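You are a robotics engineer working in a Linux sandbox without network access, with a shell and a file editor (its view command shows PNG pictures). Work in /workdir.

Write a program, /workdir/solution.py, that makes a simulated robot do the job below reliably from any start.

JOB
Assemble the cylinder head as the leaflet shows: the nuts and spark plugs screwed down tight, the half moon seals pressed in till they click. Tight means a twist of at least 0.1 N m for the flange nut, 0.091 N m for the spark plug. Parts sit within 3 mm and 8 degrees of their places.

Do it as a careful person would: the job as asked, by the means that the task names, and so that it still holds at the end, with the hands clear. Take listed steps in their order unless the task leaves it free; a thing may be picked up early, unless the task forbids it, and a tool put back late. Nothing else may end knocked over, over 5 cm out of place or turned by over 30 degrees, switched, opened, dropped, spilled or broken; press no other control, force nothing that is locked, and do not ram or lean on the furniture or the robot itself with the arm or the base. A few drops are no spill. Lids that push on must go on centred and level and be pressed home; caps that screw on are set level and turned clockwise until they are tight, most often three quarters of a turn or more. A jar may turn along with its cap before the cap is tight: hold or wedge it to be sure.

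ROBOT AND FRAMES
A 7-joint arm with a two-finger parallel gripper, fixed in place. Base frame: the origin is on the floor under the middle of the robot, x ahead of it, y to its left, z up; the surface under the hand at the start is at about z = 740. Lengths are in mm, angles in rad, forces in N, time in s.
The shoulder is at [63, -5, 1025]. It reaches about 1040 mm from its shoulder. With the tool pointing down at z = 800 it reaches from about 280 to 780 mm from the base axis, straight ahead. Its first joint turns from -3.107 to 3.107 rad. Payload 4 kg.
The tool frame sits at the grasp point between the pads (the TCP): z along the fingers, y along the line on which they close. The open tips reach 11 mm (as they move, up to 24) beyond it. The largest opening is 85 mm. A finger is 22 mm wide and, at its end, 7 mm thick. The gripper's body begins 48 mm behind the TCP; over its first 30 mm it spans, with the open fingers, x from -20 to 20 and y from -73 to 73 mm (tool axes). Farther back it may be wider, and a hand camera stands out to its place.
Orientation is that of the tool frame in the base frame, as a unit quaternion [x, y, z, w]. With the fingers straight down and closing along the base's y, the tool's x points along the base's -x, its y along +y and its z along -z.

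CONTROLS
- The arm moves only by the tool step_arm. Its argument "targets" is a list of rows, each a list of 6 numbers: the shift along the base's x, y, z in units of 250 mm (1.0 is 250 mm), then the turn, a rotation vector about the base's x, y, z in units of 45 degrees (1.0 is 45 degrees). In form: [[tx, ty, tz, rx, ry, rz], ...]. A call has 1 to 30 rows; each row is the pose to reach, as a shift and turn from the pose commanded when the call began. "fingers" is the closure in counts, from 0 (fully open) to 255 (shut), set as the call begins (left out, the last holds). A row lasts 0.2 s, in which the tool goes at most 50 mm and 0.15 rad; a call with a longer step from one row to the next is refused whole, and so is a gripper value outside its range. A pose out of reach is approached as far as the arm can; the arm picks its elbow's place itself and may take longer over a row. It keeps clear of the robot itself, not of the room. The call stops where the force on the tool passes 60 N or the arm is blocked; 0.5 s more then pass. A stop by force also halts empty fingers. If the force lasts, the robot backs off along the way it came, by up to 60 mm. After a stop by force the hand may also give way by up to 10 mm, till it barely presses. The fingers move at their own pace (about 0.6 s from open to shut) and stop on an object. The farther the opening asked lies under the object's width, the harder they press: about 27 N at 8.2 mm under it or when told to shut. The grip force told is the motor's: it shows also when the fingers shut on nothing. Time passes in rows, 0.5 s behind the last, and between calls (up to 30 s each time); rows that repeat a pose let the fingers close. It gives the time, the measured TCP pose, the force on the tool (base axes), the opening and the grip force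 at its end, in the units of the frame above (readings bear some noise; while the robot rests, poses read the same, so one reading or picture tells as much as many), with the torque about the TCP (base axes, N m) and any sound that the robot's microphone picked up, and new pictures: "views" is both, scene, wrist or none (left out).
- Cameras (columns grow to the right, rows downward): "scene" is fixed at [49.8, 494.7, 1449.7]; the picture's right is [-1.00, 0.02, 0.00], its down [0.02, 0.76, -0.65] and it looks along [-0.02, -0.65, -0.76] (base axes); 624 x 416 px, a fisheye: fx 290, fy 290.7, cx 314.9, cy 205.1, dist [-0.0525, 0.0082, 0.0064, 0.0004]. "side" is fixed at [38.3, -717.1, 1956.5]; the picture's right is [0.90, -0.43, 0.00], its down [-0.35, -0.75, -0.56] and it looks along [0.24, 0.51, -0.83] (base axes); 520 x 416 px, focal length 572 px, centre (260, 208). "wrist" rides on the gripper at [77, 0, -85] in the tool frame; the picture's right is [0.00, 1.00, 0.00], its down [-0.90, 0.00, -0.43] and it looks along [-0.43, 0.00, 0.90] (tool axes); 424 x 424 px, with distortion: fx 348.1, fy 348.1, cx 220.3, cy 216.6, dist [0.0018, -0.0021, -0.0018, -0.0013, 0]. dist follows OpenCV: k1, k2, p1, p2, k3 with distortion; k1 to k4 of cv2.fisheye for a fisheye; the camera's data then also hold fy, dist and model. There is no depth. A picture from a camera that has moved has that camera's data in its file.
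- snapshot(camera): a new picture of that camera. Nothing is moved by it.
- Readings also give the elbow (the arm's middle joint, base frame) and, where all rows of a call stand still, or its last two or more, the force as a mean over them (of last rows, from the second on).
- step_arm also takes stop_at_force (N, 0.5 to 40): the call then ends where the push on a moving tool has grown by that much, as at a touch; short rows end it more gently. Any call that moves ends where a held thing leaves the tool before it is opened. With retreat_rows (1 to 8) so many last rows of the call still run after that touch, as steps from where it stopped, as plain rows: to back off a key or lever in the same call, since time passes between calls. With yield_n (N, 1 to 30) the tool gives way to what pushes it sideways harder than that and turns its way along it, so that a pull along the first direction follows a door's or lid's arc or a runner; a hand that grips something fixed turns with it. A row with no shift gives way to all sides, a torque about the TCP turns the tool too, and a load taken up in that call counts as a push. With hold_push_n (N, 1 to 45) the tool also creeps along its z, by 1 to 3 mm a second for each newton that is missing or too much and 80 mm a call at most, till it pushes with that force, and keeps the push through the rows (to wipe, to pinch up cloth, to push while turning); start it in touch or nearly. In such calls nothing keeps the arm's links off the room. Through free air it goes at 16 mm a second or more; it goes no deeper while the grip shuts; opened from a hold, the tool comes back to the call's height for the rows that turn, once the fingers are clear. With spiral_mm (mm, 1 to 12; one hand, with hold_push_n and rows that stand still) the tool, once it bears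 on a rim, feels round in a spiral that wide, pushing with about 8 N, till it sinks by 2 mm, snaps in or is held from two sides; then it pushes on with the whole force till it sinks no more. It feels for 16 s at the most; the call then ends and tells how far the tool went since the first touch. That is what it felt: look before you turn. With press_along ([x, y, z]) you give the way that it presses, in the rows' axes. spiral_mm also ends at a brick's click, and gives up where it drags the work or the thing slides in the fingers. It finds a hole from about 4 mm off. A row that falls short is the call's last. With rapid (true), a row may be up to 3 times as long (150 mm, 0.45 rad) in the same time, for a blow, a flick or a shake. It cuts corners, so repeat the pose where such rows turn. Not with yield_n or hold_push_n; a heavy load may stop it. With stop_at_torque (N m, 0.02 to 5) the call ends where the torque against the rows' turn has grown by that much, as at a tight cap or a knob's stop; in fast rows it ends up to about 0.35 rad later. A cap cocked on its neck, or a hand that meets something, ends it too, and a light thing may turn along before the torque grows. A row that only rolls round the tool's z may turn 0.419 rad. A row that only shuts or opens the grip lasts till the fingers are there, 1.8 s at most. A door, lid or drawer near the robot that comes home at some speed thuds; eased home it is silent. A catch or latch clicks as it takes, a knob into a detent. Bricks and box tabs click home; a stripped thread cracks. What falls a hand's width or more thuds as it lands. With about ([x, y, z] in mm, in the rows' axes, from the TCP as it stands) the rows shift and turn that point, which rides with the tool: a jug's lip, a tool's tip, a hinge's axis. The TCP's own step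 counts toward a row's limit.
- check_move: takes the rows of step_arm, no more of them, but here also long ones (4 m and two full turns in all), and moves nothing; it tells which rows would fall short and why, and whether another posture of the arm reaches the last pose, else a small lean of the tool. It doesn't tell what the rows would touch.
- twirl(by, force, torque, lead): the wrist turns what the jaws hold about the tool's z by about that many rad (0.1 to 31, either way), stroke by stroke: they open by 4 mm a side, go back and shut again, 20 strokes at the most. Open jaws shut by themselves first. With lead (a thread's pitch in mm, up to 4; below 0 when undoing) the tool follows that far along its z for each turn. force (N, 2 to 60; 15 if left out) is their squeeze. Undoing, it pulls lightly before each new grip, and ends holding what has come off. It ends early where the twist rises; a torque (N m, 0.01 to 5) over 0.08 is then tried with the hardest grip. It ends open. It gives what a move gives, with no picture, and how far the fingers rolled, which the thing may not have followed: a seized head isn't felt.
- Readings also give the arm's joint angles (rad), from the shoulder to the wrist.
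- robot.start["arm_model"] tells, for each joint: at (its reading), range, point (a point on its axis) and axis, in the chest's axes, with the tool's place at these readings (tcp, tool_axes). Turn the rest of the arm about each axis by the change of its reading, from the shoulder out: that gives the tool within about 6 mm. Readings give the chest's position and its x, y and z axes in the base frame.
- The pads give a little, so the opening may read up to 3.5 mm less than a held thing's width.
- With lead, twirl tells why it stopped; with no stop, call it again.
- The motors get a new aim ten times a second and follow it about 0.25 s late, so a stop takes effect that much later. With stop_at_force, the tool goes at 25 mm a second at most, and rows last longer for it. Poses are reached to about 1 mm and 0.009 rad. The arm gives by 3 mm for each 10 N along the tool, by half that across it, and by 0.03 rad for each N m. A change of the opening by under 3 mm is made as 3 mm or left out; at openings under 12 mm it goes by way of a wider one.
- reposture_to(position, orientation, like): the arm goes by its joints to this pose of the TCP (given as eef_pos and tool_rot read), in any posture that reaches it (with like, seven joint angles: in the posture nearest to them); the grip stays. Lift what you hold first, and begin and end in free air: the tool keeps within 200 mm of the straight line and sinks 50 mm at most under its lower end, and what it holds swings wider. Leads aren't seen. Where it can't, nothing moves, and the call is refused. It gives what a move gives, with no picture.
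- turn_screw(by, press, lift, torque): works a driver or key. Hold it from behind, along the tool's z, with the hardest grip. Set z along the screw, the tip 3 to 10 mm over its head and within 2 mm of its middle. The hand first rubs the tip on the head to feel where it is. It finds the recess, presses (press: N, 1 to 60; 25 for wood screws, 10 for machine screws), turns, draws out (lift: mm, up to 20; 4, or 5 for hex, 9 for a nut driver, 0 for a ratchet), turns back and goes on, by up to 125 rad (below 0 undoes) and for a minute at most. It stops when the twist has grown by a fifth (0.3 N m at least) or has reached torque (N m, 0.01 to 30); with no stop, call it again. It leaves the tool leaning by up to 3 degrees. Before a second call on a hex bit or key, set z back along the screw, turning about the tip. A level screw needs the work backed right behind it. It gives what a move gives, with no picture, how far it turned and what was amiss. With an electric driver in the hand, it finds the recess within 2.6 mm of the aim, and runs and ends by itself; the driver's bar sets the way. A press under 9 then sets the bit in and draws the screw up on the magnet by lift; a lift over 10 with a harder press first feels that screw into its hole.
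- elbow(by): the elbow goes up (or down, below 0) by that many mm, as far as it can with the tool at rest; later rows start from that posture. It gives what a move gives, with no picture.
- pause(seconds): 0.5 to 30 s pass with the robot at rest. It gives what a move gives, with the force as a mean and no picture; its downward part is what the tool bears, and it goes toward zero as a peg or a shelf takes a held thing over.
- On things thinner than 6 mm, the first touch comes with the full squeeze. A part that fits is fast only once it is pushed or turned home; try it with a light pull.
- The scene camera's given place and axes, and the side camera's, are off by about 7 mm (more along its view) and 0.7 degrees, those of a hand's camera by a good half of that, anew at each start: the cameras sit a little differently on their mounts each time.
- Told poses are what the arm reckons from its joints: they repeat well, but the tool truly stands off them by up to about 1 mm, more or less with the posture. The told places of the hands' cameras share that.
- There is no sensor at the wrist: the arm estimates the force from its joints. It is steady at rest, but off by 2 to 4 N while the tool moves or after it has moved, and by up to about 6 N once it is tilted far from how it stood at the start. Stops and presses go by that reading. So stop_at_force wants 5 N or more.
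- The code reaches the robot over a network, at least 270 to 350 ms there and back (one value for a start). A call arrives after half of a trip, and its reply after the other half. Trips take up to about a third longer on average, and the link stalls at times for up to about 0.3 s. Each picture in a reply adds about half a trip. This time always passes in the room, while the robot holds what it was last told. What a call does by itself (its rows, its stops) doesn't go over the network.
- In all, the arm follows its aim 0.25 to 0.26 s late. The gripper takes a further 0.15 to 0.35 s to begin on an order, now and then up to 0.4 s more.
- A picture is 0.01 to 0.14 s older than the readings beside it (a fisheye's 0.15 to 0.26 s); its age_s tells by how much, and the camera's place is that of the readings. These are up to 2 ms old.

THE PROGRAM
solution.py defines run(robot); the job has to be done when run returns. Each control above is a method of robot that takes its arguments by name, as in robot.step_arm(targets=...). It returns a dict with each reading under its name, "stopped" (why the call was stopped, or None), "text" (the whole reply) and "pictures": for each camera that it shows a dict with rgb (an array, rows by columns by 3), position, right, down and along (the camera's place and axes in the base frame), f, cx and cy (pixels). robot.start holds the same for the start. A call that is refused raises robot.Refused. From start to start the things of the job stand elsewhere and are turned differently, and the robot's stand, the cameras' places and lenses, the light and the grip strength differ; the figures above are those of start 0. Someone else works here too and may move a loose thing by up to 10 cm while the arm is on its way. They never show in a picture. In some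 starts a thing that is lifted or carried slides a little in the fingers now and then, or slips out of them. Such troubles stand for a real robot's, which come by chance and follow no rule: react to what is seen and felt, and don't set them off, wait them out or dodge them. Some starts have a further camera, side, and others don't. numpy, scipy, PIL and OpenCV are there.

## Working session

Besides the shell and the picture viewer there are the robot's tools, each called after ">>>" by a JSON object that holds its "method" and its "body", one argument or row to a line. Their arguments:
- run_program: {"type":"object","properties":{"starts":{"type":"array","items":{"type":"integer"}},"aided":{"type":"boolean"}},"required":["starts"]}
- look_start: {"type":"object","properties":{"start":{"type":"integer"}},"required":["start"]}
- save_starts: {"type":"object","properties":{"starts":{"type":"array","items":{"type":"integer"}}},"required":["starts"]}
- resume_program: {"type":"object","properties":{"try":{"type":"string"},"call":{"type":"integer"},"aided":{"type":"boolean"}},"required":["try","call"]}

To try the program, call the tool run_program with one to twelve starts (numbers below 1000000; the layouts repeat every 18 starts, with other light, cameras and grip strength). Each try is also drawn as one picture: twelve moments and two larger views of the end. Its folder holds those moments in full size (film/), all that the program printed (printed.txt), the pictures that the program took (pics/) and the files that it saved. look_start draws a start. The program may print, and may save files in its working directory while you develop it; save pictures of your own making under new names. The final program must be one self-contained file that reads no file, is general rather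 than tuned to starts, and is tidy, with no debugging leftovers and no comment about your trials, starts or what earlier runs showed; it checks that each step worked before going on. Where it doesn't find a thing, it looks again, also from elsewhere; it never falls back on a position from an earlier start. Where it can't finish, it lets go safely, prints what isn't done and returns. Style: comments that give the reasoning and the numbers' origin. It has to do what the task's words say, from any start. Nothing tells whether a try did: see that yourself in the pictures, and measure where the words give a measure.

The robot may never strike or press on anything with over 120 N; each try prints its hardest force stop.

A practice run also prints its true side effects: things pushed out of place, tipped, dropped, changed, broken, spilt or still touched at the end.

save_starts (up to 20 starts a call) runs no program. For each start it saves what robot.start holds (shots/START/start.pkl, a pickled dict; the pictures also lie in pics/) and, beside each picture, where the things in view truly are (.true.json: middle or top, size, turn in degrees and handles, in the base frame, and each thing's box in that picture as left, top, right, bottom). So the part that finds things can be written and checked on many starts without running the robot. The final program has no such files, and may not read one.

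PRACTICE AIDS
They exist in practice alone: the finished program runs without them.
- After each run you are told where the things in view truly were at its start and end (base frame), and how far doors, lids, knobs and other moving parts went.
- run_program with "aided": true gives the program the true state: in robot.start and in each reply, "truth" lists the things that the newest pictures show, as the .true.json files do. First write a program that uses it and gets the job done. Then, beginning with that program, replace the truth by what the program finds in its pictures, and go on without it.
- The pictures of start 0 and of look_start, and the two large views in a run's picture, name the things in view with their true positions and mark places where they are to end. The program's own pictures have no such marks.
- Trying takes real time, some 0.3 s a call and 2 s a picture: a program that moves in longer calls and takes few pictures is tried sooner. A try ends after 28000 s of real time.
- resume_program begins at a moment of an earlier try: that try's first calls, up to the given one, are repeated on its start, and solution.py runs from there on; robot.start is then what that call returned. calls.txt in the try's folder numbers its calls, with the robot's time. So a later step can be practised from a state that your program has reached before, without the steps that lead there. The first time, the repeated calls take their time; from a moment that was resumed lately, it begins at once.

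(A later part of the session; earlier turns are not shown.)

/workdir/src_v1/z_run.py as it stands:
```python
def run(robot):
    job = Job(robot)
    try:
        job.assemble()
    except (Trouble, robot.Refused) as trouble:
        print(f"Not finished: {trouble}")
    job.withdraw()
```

```bash
cd /workdir && cat src/g_job.py src/z_run.py
```

```text
# ---------------------------------------------------------------- the job

# The leaflet's steps: each part and its seat in the head's frame.
STEPS = ([(TAPPET, pose((*p, FLOOR))) for p in BORES] + [(CAMSHAFT, pose(Z * RIM))]
         + [(CAP, pose((*p, RIM + 9))) for p in TOWERS] + [(NUT, pose((*p, RIM + 23.5))) for p in STUDS]
         + [(SEAL, pose((*p, RIM - 8.7))) for p in NOTCHES] + [(PLUG, pose((*p, BOSS_TOP + 21.5))) for p in BOSSES])
TIGHT = {NUT: 0.1, PLUG: 0.091}     # N m, from the task
LEAD = 1.25                         # the pitch of both threads
TRIES = 12                          # for each part
HIGH = TABLE + 320                  # the hand clears all that stands on the bench; the leaflet is 266 mm tall
STILL = [[0.0] * 6]


def squeeze(grip):
    """The opening to ask for: 8.2 mm under a part's width gives the full force."""
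    return max(0, grip.width - 12)


class Job:
    def __init__(self, robot):
        self.robot, self.arm = robot, Arm(robot)
        self.mount = Mount(self.arm.T, robot.start["pictures"]["wrist"])
        self.scene = self.planner = None
        self.at_first = None                # the head's pose and its portraits, to tell later what is new on it
        self.held = self.grip = None        # the part in the jaws (in the tool frame) and how it was gripped
        self.as_seen = None                 # where the camera last saw that part, in the tool frame
        self.lost = None                    # a part that has gone astray, where it last was
        self.failed = []                    # tool poses in which a grip went wrong

    # ------------------------------------------------------------ moving and looking

    def drive(self, path, **options):
        """Follows a path. Only a move that is meant to end at a touch may stop early."""
        done = self.arm.follow(path, **options)
        self.check_hold()
        if not done and "stop_at_force" not in options:
            raise Trouble(f"the arm stopped: {self.arm.stopped or 'out of reach'}")

    def check_hold(self):
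        """Empty jaws go on shutting to the width they were asked for."""
        if self.held and (self.arm.width < squeeze(self.grip) + 1.5 or "left the tool" in self.arm.stopped):
            self.lost, self.held = Thing(self.held.shape, self.arm.T @ self.held.T), None
            raise Trouble(f"the {self.lost.shape.name} slipped out of the jaws")

    def slide(self, T, step=25.0, **options):
        self.drive(line_path(self.arm.T, T, step), **options)

    def feel(self, start, end, force, step=4.0):
        """Goes slowly along the line from start to end, till something pushes back with the force."""
        self.drive(line_path(start, end, step), stop_at_force=force)

    def go(self, T, opening=None, **options):
        """Goes to T by a free way, setting the jaws on the way."""
        if opening is not None:
            options["fingers"] = counts(opening)
        self.drive(self.planner.route(self.arm, T, max(self.arm.width, opening or 0), self.held), **options)

    def jaws(self, width, **options):
        self.arm.note(self.robot.step_arm(targets=STILL, fingers=counts(width), **options))

    def picture(self):
        """The picture that came with the last move."""
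        return View(self.arm.reply["pictures"]["wrist"], self.arm.T, self.arm.width, self.mount)

    def look(self, target, distance, but=(), turn_by=0.0):
        """Two pictures of a point from different sides."""
        opening = None if self.held else STROKE
        poses = self.planner.vantages(target, distance, opening or self.arm.width, self.held, but, turn_by)
        views = []
        for T in sorted(poses, key=lambda T: norm(rotvec(inv(self.arm.T) @ T))):
            self.go(T, opening, views="wrist")
            views.append(self.picture())
        return views

    def look_from_above(self, T, over=HIGH):
        """A picture from T, which is reached at a height where no map of the bench is needed."""
        options = {} if self.held else {"fingers": 0}
        self.drive([P for leg in self.arm.legs(T, over, 44) for P in leg], rest=1, views="wrist", **options)
        return self.picture()

    def sweep(self, azimuths, radius, distance, pitch):
        """Pictures of a ring of the bench round the robot, beginning at the nearer end."""
        if abs(azimuths[0] - self.arm.joints[0]) > abs(azimuths[-1] - self.arm.joints[0]):
            azimuths = azimuths[::-1]
        centre = np.array([*SHOULDER[:2], TABLE])
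        return [self.look_from_above(looking(self.mount, centre + radius * rot(Z * a)[:, 0], distance, a + np.pi, pitch))
                for a in azimuths]

    def portray(self, head):
        """Four pictures of the head from different places and sides."""
        bearing = azimuth(head[:3, 3])
        left = np.sign(head[:3, 0] @ rot(Z * bearing)[:, 1])
        return [self.look_from_above(looking(self.mount, apply(head, (x * left, -20, 85)), 290, bearing + rad(180 + yaw),
                                             rad(pitch)), 0)
                for x, yaw, pitch in ((60, 100, 0), (70, 0, -18), (-70, 0, 8), (-60, -100, 0))]

    def survey(self):
        """Maps the bench from a near ring of pictures and a far ring round the head. The head's portraits also
        tell how the camera truly sits on the hand."""
        views = self.sweep(rad([90, 54, 18, -18, -54, -90]), 370, 450, rad(-10))
        self.mount.learn_wood(views)
        head = find_head(Plan(views))
        if head is None:
            views += self.sweep(rad([-70, -42, -14, 14, 42, 70]), 600, 440, rad(-20))
            head = find_head(Plan(views))
        if head is None:
            raise Trouble("the cylinder head is not in sight")
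        views += self.sweep(azimuth(head[:3, 3]) + rad([-56, -28, 0, 28, 56]), 670, 440, rad(-24))
        for _ in range(3):
            portraits = self.portray(head)
            fit = Fit(HEAD, levelled(head, TABLE), portraits, STANDING, (10, 7, 5, 3, 2, 2, 2), calibrate=True)
            if fit.match > 0.42:
                break
            self.mount.T = self.mount.told
            head = self.seek_head(head)
        else:
            raise Trouble("the cylinder head could not be measured")
        self.scene = Scene(Plan(views), Thing(HEAD, fit.T))
        self.planner = Planner(self.scene, self.mount)
        self.scene.find_furniture(views)
        self.scene.scan(views + portraits)
        self.scene.find_plug_board(views + portraits)
        self.at_first = fit.T, portraits

    def seek_head(self, head):
        """Finds the head again after it has been moved, by up to 100 mm."""
        views = [self.look_from_above(looking(self.mount, head[:3, 3] + Z * 60, 420, azimuth(head[:3, 3]) + rad(yaw), rad(-10)))
                 for yaw in (130, 230)]
        fit = locate(HEAD, views, [levelled(head, TABLE)], 130, 0.8, 4)
        if not fit or fit.match < 0.35:
            raise Trouble("the cylinder head is lost")
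        return fit.T

    def fit_head(self, views, hidden):
        """The head in these pictures, which the fitted parts and the hidden solids partly cover."""
        return Fit(HEAD, levelled(self.scene.head.T, TABLE), views, STANDING, (10, 6, 4, 2, 2),
                   solids(self.scene.assembly()[1:]) + hidden)

    def measure_head(self, shape, seat):
        """Two pictures of a seat. The head's pose is brought up to date from them."""
        head = self.scene.head
        for attempt in range(3):
            views = self.look(apply(head.T, seat[:3, 3] + Z * 15), 240, turn_by=rad(10 * attempt))
            fit = self.fit_head(views, [(shape.body, head.T @ seat)])
            if fit.match > 0.4:
                head.T = fit.T
                return views
            head.T = self.seek_head(head.T)
        raise Trouble("the cylinder head could not be measured")

    # ------------------------------------------------------------ finding a part

    def find(self, shape):
        """A part of this shape, measured from close by."""
        scene, searches = self.scene, 0
        for _ in range(12):
            if self.lost:
                self.search_near(self.lost)
            part = scene.likeliest(shape)
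            credible = part and scene.credit(part, shape) > CREDIBLE
            if searches < 2 and not credible:
                self.search_bench(shape, searches)
                searches += 1
                continue
            if part is None:
                break
            found = scene.review(self.look(part.at, 170 + shape.body.radius, [part]), part)
            if found and found.shape is shape:
                return found
            if not found and credible and part.shape is shape:
                self.lost = part
        raise Trouble(f"no {shape.name} is to be found")

    def search_near(self, lost):
        """Looks for a part that has been moved or has fallen: round its last place, and then on the head.
        What turns up is taken next, since it may lie in the way."""
        scene, self.lost = self.scene, None
        views = self.look(np.array([*lost.at[:2], TABLE + 10]), 340, turn_by=rad(15))
        found = scene.seek(lost.shape, views) or self.search_head(lost.shape)
        if found:
            found.merit += 1

    def search_head(self, shape):
        """Takes the head's portraits again and marks the place where something new lies on it or beside it."""
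        scene = self.scene
        views = self.portray(scene.head.T)
        return scene.seek(shape, views) or scene.mark_change(shape, *self.at_first, views)

    def search_bench(self, shape, round_number):
        """Looks over the whole bench again, from other places than before."""
        bearing = azimuth(self.scene.head.at) + rad(10 * round_number - 5)
        views = (self.sweep(bearing + rad([-60, -30, 0, 30, 60]), 360, 400, rad(-20 + 15 * round_number))
                 + self.sweep(bearing + rad([-48, -24, 0, 24, 48]), 620, 400, rad(-15 - 20 * round_number)))
        if not self.scene.seek(shape, views):
            self.search_head(shape)

    # ------------------------------------------------------------ getting a part

    def fetch(self, shape, seat):
        """Ends with a part in the jaws, held so that it can go on its seat. A part that is out of easy reach,
        hemmed in or lying wrong is first put down elsewhere, upright, in up to three steps."""
        def usable(grip):
            return not any(norm(grip.T[:3, 3] - T[:3, 3]) < 8 and norm(rotvec(inv(T) @ grip.T)) < 0.3 for T in self.failed)

        for _ in range(4):
            part = self.find(shape)
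            grip = self.planner.direct(part, seat, usable)
            if grip:
                return self.pick(part, grip)
            grip = self.planner.restaging(part, usable)
            if not grip:
                part.merit, self.failed = CREDIBLE + 0.02, []      # the others first
                raise Trouble(f"a {shape.name} lies where the hand can't get at it")
            self.pick(part, grip)
            self.put_down()
        raise Trouble(f"a {shape.name} won't stand upright")

    def reach_for(self, part, grip):
        """Brings the open jaws round a part, after a last look that it is still there."""
        shape, T = part.shape, grip.T
        self.go(backed(T, HOVER), grip.opening, views="wrist")
        view = self.picture()
        blockers = in_the_way(solids(self.scene.things([part])), [view], part.at, shape.body.radius)
        check = Fit(shape, part.T, [view], [3, 3, 0.3, 0.01, 0.01, 0.1], (6, 4, 2, 2), blockers)
        if check.seen > 25 and (check.match < 0.22 or norm(check.T[:3, 3] - part.at) > 3):
            raise Trouble(f"the {shape.name} is no longer where it was")
        self.feel(backed(T, HOVER), T, 8, 5)
        if norm(self.arm.T[:3, 3] - T[:3, 3]) > 2.5:
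            self.failed.append(T)
            raise Trouble(f"the fingers met something on the way to the {shape.name}")

    def pick(self, part, grip):
        shape = part.shape
        self.reach_for(part, grip)
        self.jaws(squeeze(grip), views="wrist")
        # The pads give by up to 3.5 mm; a nut may be caught by its flange or its corners.
        if not max(grip.width - 4.5, squeeze(grip) + 1.5) < self.arm.width < grip.width + (4.5 if shape is NUT else 2):
            self.failed.append(grip.T)
            self.jaws(grip.opening)
            raise Trouble(f"the jaws did not shut on the {shape.name} as they should")
        # The jaws centre the part and square it up; across them it stays where the arm met it.
        short = apply(inv(self.arm.T), grip.T[:3, 3]) * [1, 0, 1]
        self.held, self.grip = Thing(shape, shifted(grip.g, short)), grip
        self.scene.loose = [thing for thing in self.scene.loose if thing is not part]
        self.as_seen = self.in_hand(self.held.T, [0]).T
        self.slide(shifted(self.arm.T, Z * 30), 10)

    def in_hand(self, g, drops):
        """Where the camera sees the held part in the tool frame; it is sought at g and so many mm lower."""
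        view = self.picture()
        across = 0.25 if view.tool[2, 2] < -0.99 else 2         # a part slides the way its weight pulls
        fits = [Fit(self.held.shape, shifted(view.tool @ g, -Z * drop), [view], [across, 0.3, 4, 0.01, 0.03, 0.01],
                    (6, 4, 2, 2), axes=view.tool[:3, :3]) for drop in drops]
        best = max(fits, key=lambda fit: fit.match + 0.03 * (fit is fits[0]))
        return Thing(self.held.shape, inv(view.tool) @ best.T, best.match)

    def allow_for_sliding(self):
        """Compares the held part with how it was last seen; that way the model's own errors drop out."""
        seen = self.in_hand(self.as_seen, [0, 3, 6])
        slide = (seen.at - self.as_seen[:3, 3]) * [1, 0, 1]
        if seen.merit > 0.3 and norm(slide) > 0.9:
            self.held.T, self.as_seen = shifted(self.held.T, slide), seen.T

    def put_down(self):
        """Lays the held part on a free spot."""
        for _ in range(3):
            T = self.planner.putting_down(self.held.shape, self.grip._replace(g=self.held.T))
            if T is None:
                break
            self.go(shifted(T, Z * 25))
            self.feel(shifted(T, Z * 25), shifted(T, -Z * 8), 7)
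            part = Thing(self.held.shape, self.arm.T @ self.held.T, 2)
            if -5 < self.arm.T[2, 3] - T[2, 3] < 8:
                self.release()
                return self.scene.loose.append(part)
            self.planner.taken.append(part.at)      # something lies there that was not seen, or the bench ends
        raise Trouble(f"there is no room to put the {self.held.shape.name} down")

    def release(self):
        self.held = None
        self.jaws(self.grip.opening)
        self.slide(backed(self.arm.T, HOVER), 15)

    # ------------------------------------------------------------ fitting a part

    def carry_to(self, seat):
        """Brings the held part over its seat, clear of the studs, and checks there that the head has not been
        moved and whether the part has slid. Returns the tool pose that has the part on its seat."""
        shape, head = self.held.shape, self.scene.head
        for _ in range(3):
            _, turned = self.planner.placing(shape, seat, self.grip)
            if turned is None:
                raise Trouble(f"the hand can't get to the {shape.name}'s place")
            rise = STUD_TOP + 20 - shape.body.lowest(seat)
            self.go(shifted(head.T @ turned @ inv(self.held.T), Z * rise), views="wrist")
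            self.allow_for_sliding()
            view = self.picture()
            check = self.fit_head([view], [(shape.body, view.tool @ self.held.T)])
            if check.match > 0.35 and norm(apply(check.T, seat[:3, 3]) - apply(head.T, seat[:3, 3])) < 2.5:
                return head.T @ turned @ inv(self.held.T)
            self.measure_head(shape, seat)
        raise Trouble("the cylinder head could not be measured")

    def set_in(self, seat):
        """Lowers the held part on to its seat, or on to the start of its thread."""
        shape = self.held.shape
        entry = HANDLING[shape].entry
        # The arm gives by 2 mm under the force of a touch, so the way ends that much below where it is to stop.
        goal, caught = {NUT: (entry - 3, entry + 2.5), PLUG: (2, entry - 3), SEAL: (-3, 8),
                        CAMSHAFT: (-3, 4)}.get(shape, (-2.5, entry - 5))
        for _ in range(3):
            T = self.carry_to(seat)
            start = shifted(T, Z * (entry + 8))
            self.slide(start, 15, rest=1)
            self.feel(start, shifted(T, Z * goal), 9 if shape is CAMSHAFT else 6, 3)
            if shape in (TAPPET, CAP, PLUG) and self.arm.T[2, 3] > T[2, 3] + caught:
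                self.arm.note(self.robot.step_arm(targets=STILL * 3, hold_push_n=10, spiral_mm=3, press_along=[0, 0, -1]))
                self.check_hold()
            if shape is SEAL and self.arm.T[2, 3] < T[2, 3] + entry - 4:
                self.feel(self.arm.T, shifted(T, Z * goal), 15, 2)     # wedged in, it stays when it is let go
            if self.arm.T[2, 3] < T[2, 3] + caught:
                return
            self.slide(shifted(self.arm.T, Z * (entry + 15)), 10)
            self.measure_head(shape, seat)
        raise Trouble(f"the {shape.name} won't go into its place")

    def screw_down(self, shape, seat, found):
        """Turns a nut or a plug till the twist rises; True if it did. found is its pose in the head's frame if it
        has been let go. The first try asks for half as much again as the task, for the doubt in the arm's
        reading; a later one for a quarter more, in case the pads slipped on the plug's ceramic."""
        head = self.scene.head
        if self.held and self.grip.g[2, 2] > -0.99:     # a leaning hand can't turn it; it stands in its hole meanwhile
            self.release()
            return False
        if self.held:
            g, self.held = self.held.T, None
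        else:
            part = Thing(shape, head.T @ levelled(pose(seat[:3, 3], found[:3, :3]), found[2, 3]))
            _, self.grip = cheapest([(grip.cost, grip) for grip in fitting_grips(part)],
                                    lambda grip: self.planner.effort(grip.T, grip))
            if not self.grip:
                raise Trouble(f"the hand can't get at the {shape.name}")
            self.reach_for(part, self.grip)
            g = self.grip.g
        while True:
            # The hand follows the thread whether the part does or not, so it is let go 3 mm past the seat at most.
            left = (self.arm.T @ g)[2, 3] - (head.T @ seat)[2, 3] + 3
            self.arm.note(self.robot.twirl(by=float(np.clip(2 * np.pi * left / LEAD, 3, 31)), lead=LEAD,
                                           torque=TIGHT[shape] * (1.5 if found is None else 1.25)))
            sunk = left - ((self.arm.T @ g)[2, 3] - (head.T @ seat)[2, 3] + 3)
            if self.arm.stopped or left - sunk < 1 or sunk < 0.5:
                break
            if g[2, 3] > self.grip.g[2, 3] + 1:         # it had slid in the jaws; now that it is on, take it deeper
                self.feel(self.arm.T, backed(self.arm.T, self.grip.g[2, 3] - g[2, 3]), 6, 2)
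                g = self.grip.g
        tight = "torque asked" in self.arm.stopped
        self.slide(backed(self.arm.T, HOVER), 15)
        return tight

    def press_home(self, seat):
        """Presses a seal in with the shut fingers; True if it has clicked. A push fit takes up to 30 N, and the
        arm's reading of the force may be 4 N off."""
        if self.held:
            self.release()
        H = self.scene.head.T
        T = min((tool_at(apply(H @ seat, Z * 8.7), side * H[:3, 0], -Z, 0) for side in SIDES), key=strain)
        self.go(backed(T, 20), 0)
        self.feel(backed(T, 20), backed(T, -4), 7, 3)
        self.arm.note(self.robot.step_arm(targets=STILL * 12, hold_push_n=36))
        self.slide(backed(T, HOVER), 15)
        return "snap" in self.arm.heard or "click" in self.arm.heard

    def examine(self, shape, seat):
        """The pose (in the head's frame) of the part that is on or over a seat, or None if there is none."""
        scene = self.scene
        views = self.measure_head(shape, seat)
        blockers = solids(scene.assembly())
        spread = [1, 1, 4, 0.03, 0.03, 0.2 if shape in TIGHT else 0.02]
        fits = [Fit(shape, scene.head.T @ shifted(seat, Z * rise) @ turn(Z * yaw), views, spread, (4, 3, 2, 2), blockers)
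                for rise in (0, 3, 6, 9) for yaw in (rad([0, 15, 30, 45]) if shape in TIGHT else [0])]
        fit = max(fits, key=lambda fit: fit.match - 0.01 * abs(fit.T[2, 3] - TABLE - seat[2, 3]))
        T = inv(scene.head.T) @ fit.T
        in_line = norm(T[:2, 3] - seat[:2, 3]) < 3 and angle(T[:3, 2], Z) < rad(8)      # the task's limits
        return shifted(T, Z * max(0, seat[2, 3] - T[2, 3])) if fit.match > 0.25 and in_line else None

    def fasten(self, shape, seat, found):
        """Does what makes a part that is in its place fast there. True if the hand felt or heard it go home."""
        if shape is SEAL:
            return self.press_home(seat)
        if shape in TIGHT:
            return self.screw_down(shape, seat, found)
        if not self.held:       # it is stuck above its seat: take it out and set it in anew
            part = Thing(shape, self.scene.head.T @ found)
            grip = self.planner.direct(part, seat, lambda grip: True)
            if not grip:
                raise Trouble(f"the hand can't get at the {shape.name}")
            self.pick(part, grip)
            self.set_in(seat)
        bears = (self.arm.T @ self.held.T)[2, 3] < (self.scene.head.T @ seat)[2, 3] + 2
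        self.release()
        return bears

    def install(self, shape, seat):
        """Fits one part and checks it. After a mishap it goes on from wherever the part turns out to be."""
        placed, firm, found = False, False, None
        for _ in range(TRIES):
            try:
                if not placed:
                    if not self.held:
                        self.fetch(shape, seat)
                    self.arm.heard = ""
                    self.set_in(seat)
                    placed, firm, found = True, False, None
                if self.held or found is not None:
                    last, found, firm = found, None, False
                    firm = self.fasten(shape, seat, last)
                found = self.examine(shape, seat)
                if found is None:
                    placed, self.lost = False, self.lost or Thing(shape, self.scene.head.T @ seat)
                    raise Trouble(f"the {shape.name} has left its place")
                self.lost = None
                # The pictures tell a height to about 2 mm, so the hand has the first say. A part that needs no
                # fastening may also have dropped into its seat as it was let go.
                above = found[2, 3] - seat[2, 3]
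                if above < 3.5 if firm else above < 1 and shape in (TAPPET, CAMSHAFT, CAP):
                    return self.scene.fitted.append((shape, seat))
                print(f"The {shape.name} is not home yet.")
            except (Trouble, self.robot.Refused) as trouble:
                print(f"Trying again: {trouble}.")
                self.recover()
        raise Trouble(f"the {shape.name} could not be fitted")

    def recover(self):
        """Draws the hand back, and lays down what it holds so that the next try begins afresh."""
        try:
            if self.held:
                self.slide(shifted(self.arm.T, Z * 30), 10)
                self.put_down()
            else:
                self.slide(backed(self.arm.T, 30), 15)
        except (Trouble, self.robot.Refused) as trouble:
            print(f"Trying again: {trouble}.")

    def assemble(self):
        self.survey()
        for shape, seat in STEPS:
            self.install(shape, seat)

    def withdraw(self):
        """Takes the hand up and clear. A part that is still held is lowered till it bears, and let go."""
        if self.held:
            self.arm.follow(line_path(self.arm.T, shifted(self.arm.T, Z * (TABLE - self.arm.T[2, 3])), 5), stop_at_force=7)
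            self.jaws(self.grip.opening)
        self.arm.follow(self.arm.legs(self.arm.T, HIGH, 30)[0] or [self.arm.T])

    def left_to_do(self):
        done = len(self.scene.fitted) if self.scene else 0
        names = collections.Counter(shape.name for shape, _ in STEPS[done:])
        return ", ".join(f"{count} x {name}" for name, count in names.items())


def run(robot):
    job = Job(robot)
    try:
        job.assemble()
        print("The cylinder head is assembled.")
    except (Trouble, robot.Refused) as trouble:
        print(f"Not finished: {trouble}. Still to fit: {job.left_to_do()}.")
    finally:
        job.withdraw()
```

```bash
cd /workdir && cat src/a_geom.py src/b_models.py
```

```text
import collections
import functools
import itertools

import cv2
import numpy as np
from scipy.spatial import ConvexHull
from scipy.spatial.transform import Rotation

# ---------------------------------------------------------------- geometry
# Lengths in mm, angles in rad. A pose is a 4 x 4 matrix in the base frame.

X, Y, Z = np.eye(3)
rad = np.radians
norm = np.linalg.norm
TABLE = 740.0                   # height of the bench, from the task


class Trouble(Exception):
    """A step did not work; the caller may look again and retry."""


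def unit(v):
    v = np.asarray(v, float)
    return v / (norm(v, axis=-1, keepdims=True) + 1e-12)


def wrap(a):
    return (a + np.pi) % (2 * np.pi) - np.pi


def rot(v):
    return Rotation.from_rotvec(v).as_matrix()


def rotvec(R):
    return Rotation.from_matrix(R[:3, :3]).as_rotvec()


def angle(a, b):
    return float(np.arccos(np.clip(unit(a) @ unit(b), -1, 1)))


def align(a, b):
    """The shortest turn that takes direction a to direction b."""
    return rot(unit(np.cross(a, b)) * angle(a, b))


def pose(p=(0, 0, 0), R=np.eye(3)):
    T = np.eye(4)
    T[:3, :3], T[:3, 3] = R, p
    return T


def turn(v):
    return pose(R=rot(v))


def inv(T):
    return pose(-T[:3, :3].T @ T[:3, 3], T[:3, :3].T)


def apply(T, P):
    return np.asarray(P, float) @ T[:3, :3].T + T[:3, 3]


def shifted(T, d):
    return pose(T[:3, 3] + d, T[:3, :3])


def backed(T, d):
    """A tool pose drawn back by d along its fingers."""
    return shifted(T, -d * T[:3, 2])


def nudged(T, x):
    """T shifted by x[:3] and turned by x[3:6], both in its own axes."""
    return T @ pose(x[:3], rot(x[3:6]))


def levelled(T, z):
    """T stood upright at the height z."""
    return pose((*T[:2, 3], z), align(T[:3, 2], Z) @ T[:3, :3])


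def heading(yaw, pitch=0.0, roll=0.0):
    """Tool axes with the fingers down and the hand camera looking towards yaw.

    pitch leans the fingers that way too (it lifts the camera), roll leans them sideways."""
    return rot(Z * yaw) @ rot(-Y * pitch) @ rot(X * roll) @ np.diag([-1.0, 1, -1])


def box(xs, ys, zs):
    return np.array(list(itertools.product(xs, ys, zs)), float)


def ring(centre, r, n, u=X, v=Y, start=0.0, end=2 * np.pi):
    t = np.linspace(start, end, n, endpoint=end - start < 6.28)[:, None]
    return np.asarray(centre, float) + r * (np.cos(t) * u + np.sin(t) * v)


def drum(a, b, r, n=12):
    """The corners of an n-sided cylinder from a to b."""
    R = align(Z, np.subtract(b, a))
    return np.vstack([ring(c, r, n, R[:, 0], R[:, 1]) for c in (a, b)])


class Body:
    """A solid made of convex pieces, each given by its corners."""

    def __init__(self, pieces):
        self.pieces = pieces
        planes, points = [], []
        for corners in pieces:
            hull = ConvexHull(corners)
            faces = hull.equations
            planes.append(faces[np.unique(faces.round(3), axis=0, return_index=True)[1]])
            # Points along the creases stand for the piece when two bodies are tested for contact.
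            for i, k in zip(*np.nonzero(hull.neighbors > np.arange(len(faces))[:, None])):
                if faces[i, :3] @ faces[hull.neighbors[i, k], :3] < 0.99:
                    a, b = corners[np.delete(hull.simplices[i], k)]
                    points.append(np.linspace(a, b, 2 + int(np.sqrt(norm(b - a)) * 0.7)))
        self.planes = np.vstack(planes)
        self.firsts = np.cumsum([0] + [len(p) for p in planes[:-1]])
        self.points = np.unique(np.vstack(points).round(2), axis=0)
        self.radius = norm(self.points, axis=1).max()

    def gap(self, P):
        """Distance from each point to the body (a lower bound; below 0 inside)."""
        return np.maximum.reduceat(self.planes[:, :3] @ P.T + self.planes[:, 3:], self.firsts).min(0)

    def lowest(self, T):
        """The height of the body's lowest point at the pose T."""
        return (self.points @ T[2, :3]).min() + T[2, 3]

    def hides(self, P, eye, skin=0.4):
        """Whether the body, less its skin, lies between each point and the eye."""
        at_point = self.planes[:, :3] @ P.T + self.planes[:, 3:] + skin
        slope = self.planes[:, :3] @ (eye - P).T
        cross = -at_point / np.where(abs(slope) < 1e-9, 1e-9, slope)
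        enter = np.maximum.reduceat(np.where(slope < 0, cross, 0), self.firsts)
        leave = np.minimum.reduceat(np.where(slope >= 0, cross, 1), self.firsts)
        return (np.maximum(enter, 0) < np.minimum(leave, 1)).any(0)


# ---------------------------------------------------------------- the things
# All sizes were measured with the hand camera. Edges are rows of a point and a direction.

def line(a, b, step=2.0):
    a, b = np.array(a, float), np.array(b, float)
    n = max(1, round(norm(b - a) / step))
    return np.c_[a + (b - a) * (np.arange(n)[:, None] + 0.5) / n, np.tile(unit(b - a), (n, 1))]


def chain(corners, step=2.0, closed=False):
    corners = list(corners) + list(corners[:1]) * closed
    return np.vstack([line(a, b, step) for a, b in zip(corners, corners[1:])])


def arc(centre, r, step=2.0, u=X, v=Y, start=0.0, end=2 * np.pi):
    n = max(3, round(r * (end - start) / step))
    t = start + (end - start) * (np.arange(n)[:, None] + 0.5) / n
    return np.c_[centre + r * (np.cos(t) * u + np.sin(t) * v), np.cos(t) * v - np.sin(t) * u]


def frame(xs, ys, z, step):
    return chain(box(xs, ys, [z])[[0, 1, 3, 2]], step, closed=True)


def hexagon(flats, low, high, step):
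    """The body and the edges of a hex whose flats face the y axis."""
    bottom, top = (ring(Z * z, flats / np.sqrt(3), 6) for z in (low, high))
    return np.vstack([bottom, top]), np.vstack([chain(top, step, True), *(line(a, b, step) for a, b in zip(bottom, top))])


class Shape:
    """A kind of thing: its body, its sharp edges, and its round stretches (a, b, r), whose outline moves with the eye.

    rests lists the ways it can lie, each as a tilt (rotation vector) and the turn after which it looks the same
    (both in degrees); spindle is the axis about which it is roundest and the number of turns about it that
    look unlike at a glance; colour is how it stands out from the wood."""

    def __init__(self, name, pieces, edges, rounds=(), step=2.0, rests=(), spindle=(Z, 1), colour="grey"):
        self.name, self.body, self.sharp, self.colour = name, Body(pieces), np.vstack(edges), colour
        self.rests, self.spindle = [(rot(rad(tilt)), rad(period)) for tilt, period in rests], spindle
        self.axes = np.vstack([np.zeros((0, 7))] + [
            np.insert(line(a, b, step), 6, r, axis=1) for a, b, r in rounds])

    def edges(self, eye):
        """The edges that the shape does not itself hide from the eye (all in its own frame)."""
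        centre, along, r = self.axes[:, :3], self.axes[:, 3:6], self.axes[:, 6:]
        side = unit(np.cross(along, eye - centre)) * r
        E = np.vstack([self.sharp, np.c_[centre + side, along], np.c_[centre - side, along]])
        return E[~self.body.hides(E[:, :3], eye)]


SIDES = (-1, 1)
# The head's frame lies on the bench below the middle of the camshaft, x along it, the plugs' shelf on -y.
RIM, FLOOR, SHELF, BOSS_TOP, STUD_TOP = 98.0, 73.0, 44.8, 65.3, 124.5
BORES = [(x, 0.0) for x in (-103.2, -46.8, 46.8, 103.2)]
TOWERS = [(-75.0, 0.0), (75.0, 0.0)]
STUDS = [(x, y) for x, _ in TOWERS for y in (-25.0, 25.0)]
NOTCHES = [(-151.0, 0.0), (151.0, 0.0)]
BOSSES = [(-60.0, -85.9), (60.0, -85.9)]


def head_shape():
    pieces = [box((-158, 158), (-103.5, 56.5), (0, SHELF)), box((-155, 155), (-52.6, 52.6), (0, FLOOR))]
    edges = [chain([(-158, -53, SHELF), (-158, -103.5, SHELF), (158, -103.5, SHELF), (158, -53, SHELF)], 7),
             frame((-4, 4), (-31.7, 31.7), FLOOR, 4)]
    for s in SIDES:
        pieces += [box((-155, 155), (s * 46.2, s * 52.6), (FLOOR, RIM)),
                   box((s * 146.8, s * 155), (-52, 52), (FLOOR, RIM - 14.2)),
                   box((s * 66, s * 84), (-34, 34), (FLOOR, RIM - 10.3))]
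        for x, y in ((155.1, 52.6), (146.8, 46.2)):
            edges += [chain([(-x, s * 14.2, RIM), (-x, s * y, RIM), (x, s * y, RIM), (x, s * 14.2, RIM)], 7),
                      arc((s * x, 0, RIM), 14.2, 5, Y, -Z, 0, np.pi)]
        edges += [arc((s * x, 0, RIM), 10.3, 5, Y, -Z, 0, np.pi) for x in (66, 84)]
        for k in SIDES:
            pieces += [box((s * 146.8, s * 155), (k * 14.2, k * 52), (FLOOR, RIM)),
                       box((s * 66, s * 84), (k * 10.3, k * 34), (FLOOR, RIM))]
            edges.append(frame((s * 66, s * 84), (k * 10.3, k * 34), RIM, 4.5))
    pieces += [drum((*p, RIM), (*p, STUD_TOP), 4, 6) for p in STUDS]
    pieces += [drum((*p, SHELF), (*p, BOSS_TOP), 14.1, 8) for p in BOSSES]
    edges += [arc((*p, FLOOR), 14.5, 3.5) for p in BORES] + [arc((*p, STUD_TOP), 3.6, 3) for p in STUDS]
    edges += [arc((*p, BOSS_TOP), r, 3.5) for p in BOSSES for r in (6.1, 14.1)]
    return Shape("cylinder head", pieces, edges, [((*p, RIM), (*p, STUD_TOP), 3.8) for p in STUDS], 5)


# Each part's frame lies at the middle of its bounds, with z up as it is fitted.
def tappet_shape():
    edges = [arc(Z * 12, 13.1, 2.5), arc(Z * 11, 14, 2.5), arc(Z * -12, 14, 5), arc(Z * -12, 12, 2.5)]
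    return Shape("tappet", [drum(Z * -12, Z * 11.6, 14, 16)], edges, [(Z * -12, Z * 11, 14)], 5,
                 rests=[(X * 0, 1), (X * 180, 1), (X * 90, 360)])


def camshaft_shape():
    def lobe(x, nose):      # a base circle of 13 mm and a nose of 5 mm, 14 mm apart; their tangents meet them at 0.96 rad
        return np.vstack([ring(X * x, 13, 12, nose, Z, 0.96, 2 * np.pi - 0.96), ring(X * x + 14 * nose, 5, 5, nose, Z, -0.96, 0.96)])

    pieces, edges, rounds = [drum(X * -3, X * 3, 28.5), drum(X * -120, X * 120, 9.3, 8)], [], []
    for s in SIDES:
        edges += [arc(X * s * x, r, 4, Y, Z) for x, r in ((3, 27.5), (63, 10), (87, 10), (120, 9))]
        rounds += [(X * s * a, X * s * b, r) for a, b, r in ((3, 41, 9), (53, 63, 9), (63, 87, 10), (87, 97, 9), (109, 120, 9))]
        for ends, nose in (((41, 53), Y * s), ((97, 109), -Y * s)):
            faces = [lobe(s * x, nose) for x in ends]
            pieces.append(np.vstack(faces))
            edges += [chain(face, 4, True) for face in faces]
    return Shape("camshaft", pieces, edges, rounds, 4, spindle=(X, 1))


def cap_shape():
    pieces, edges = [box((-9, 9), (-11, 11), (1.3, 9))], [frame((-9, 9), (-34, 34), 9, 2.5)]
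    for s in SIDES:
        pieces.append(box((-9, 9), (s * 10.3, s * 34), (-9, 9)))
        edges += [frame((-9, 9), (s * 10.3, s * 34), -9, 2.5), arc((s * 9, 0, -9), 10.3, 2, Y, Z, 0, np.pi)]
        edges += [arc((0, s * 25, k * 9), 4.5, 1.5) for k in SIDES]
        edges += [line((k * 9, s * 34, -9), (k * 9, s * 34, 9), 2.5) for k in SIDES]
    return Shape("bearing cap", pieces, edges, rests=[(X * 0, 180), (Y * 90, 360), (Y * 180, 180), (X * 11, 360)],
                 spindle=(Y, 16))


def nut_shape():
    hex_body, hex_edges = hexagon(13, -3.5, 5.5, 1.5)
    edges = [hex_edges, arc(Z * -5.5, 8.5, 1.5), arc(Z * -3.5, 8.5, 2.5)] + [arc(Z * s * 5.5, 4.2, 1) for s in SIDES]
    return Shape("flange nut", [hex_body, drum(Z * -5.5, Z * -3.5, 8.5)], edges, colour="brass",
                 rests=[(X * 0, 60), (X * 180, 60), (X * 100, 360), (X * 40, 360)])


def seal_shape():
    def half(xs, r):
        return np.vstack([ring((x, 0, 8.7), r, 9, Y, -Z, 0, np.pi) for x in xs])

    pieces, edges = [half((-4.4, 4.4), 14.2)], []
    for s in SIDES:
        pieces.append(half((s * 4.4, s * 7.5), 17.4))
        outline = [(7.5, -17.4), (7.5, 17.4), (4.4, 17.4), (4.4, 14.2), (-4.4, 14.2), (-4.4, 17.4), (-7.5, 17.4)]
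        edges += [chain([(s * x, s * y, 8.7) for x, y in outline], 1.5),
                  arc((s * 7.5, 0, 8.7), 17.4, 1.5, Y, -Z, 0, np.pi),
                  arc((s * 4.4, 0, 8.7), 17.4, 3, Y, -Z, 0, np.pi)]
    return Shape("half moon seal", pieces, edges, colour="black", spindle=(X, 18),
                 rests=[(X * 0, 180), (X * 180, 180), (Y * 90, 360), (X * 20, 360), (X * 40, 360), (X * 65, 360)])


def plug_shape():
    hex_body, hex_edges = hexagon(16, -16, -6, 2)
    rounds = [(Z * 27, Z * 34.5, 3), (Z * -6, Z * 25, 5.3), (Z * -34.5, Z * -21.5, 6)]
    pieces = [hex_body, drum(Z * -21.5, Z * -16, 8.3, 8)] + [drum(*r, 8) for r in rounds]
    edges = [hex_edges, arc(Z * 34.5, 3, 1.5), arc(Z * 27, 3, 1.5), arc(Z * -6, 5.3), arc(Z * -21.5, 8.3, 3),
             arc(Z * -34.5, 6, 3)]
    return Shape("spark plug", pieces, edges, rounds, rests=[(X * 0, 60), (X * 92, 360)])


HEAD, TAPPET, CAMSHAFT, CAP = head_shape(), tappet_shape(), camshaft_shape(), cap_shape()
NUT, SEAL, PLUG = nut_shape(), seal_shape(), plug_shape()

# The leaflet leans back from its front edge on a foot plate. The boards lie under the parts at the start:
# one with a block for the plugs and two cradles, one with two saddles for the camshaft.
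LEAFLET = Shape("leaflet", [np.vstack([box((-210, 210), (-2, 191), (0, 4)), box((-210, 210), (147, 153), [266])])],
                [frame((-210, 210), (-1, 191), 3, 12),
                 chain([(-210, 0, 4), (-210, 148, 265), (210, 148, 265), (210, 0, 4)], 12)])
PLUG_BOARD = Shape("plugs' board", [box((-85, 85), (-140, 140), (0, 9)), box((-85, 85), (-140, -80), (0, 21))]
                   + [box((s * 31, s * 39), (76, 124), (0, 28)) for s in SIDES],
                   [frame((-85, 85), (-80, 140), 8, 8), frame((-85, 85), (-140, -80), 21, 8)])
CAM_BOARD = Shape("camshaft's board", [box((-140, 140), (-150, 40), (0, 9))]
                  + [box((s * 69, s * 81), (-19, 19), (0, 41)) for s in SIDES],
                  [frame((-140, 140), (-149.5, 40), 8, 8)])

STROKE = 85.3                   # the jaws' largest opening


def tip_reach(width):
    """How far the finger tips stand beyond the TCP: 11 mm when open, up to 24 on their 57.5 mm links."""
    return np.sqrt(57.5 ** 2 - (37 - (STROKE - width) / 2) ** 2) - 33


@functools.lru_cache(maxsize=None)
def fingers(width):
    """The pads and their linkage in the tool frame, at an opening in whole mm."""
    tip, h = tip_reach(width), width / 2
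    pieces = []
    for s in SIDES:
        pieces += [box((-11, 11), (s * h, s * (h + 7.5)), (tip - 38, tip)),
                   np.vstack([box((-8, 8), (s * (h + 7), s * (h + 9)), [tip - 17]),
                              box((-14, 14), (s * (h + 7), s * (h + 31)), [tip - 40])]),
                   np.vstack([box((-20, 20), (s * h, s * (h + 31)), [tip - 40]),
                              box((-20, 20), (0, s * max(h + 31, 64)), (-62, -95))])]
    return Body(pieces)


# The gripper's body, the hand camera, a box opposite it, the arm's own camera and its wrist.
PALM = Body([box((-20, 20), (-42, 42), (-48, -78)), drum(Z * -76, Z * -145, 1) * [39, 44, 1],
             box((30, 103), (-23, 23), (-125, -76)), box((-53, -30), (-25, 25), (-130, -75)),
             box((30, 90), (-47, 47), (-175, -145)), drum(Z * -140, Z * -310, 48)])
```

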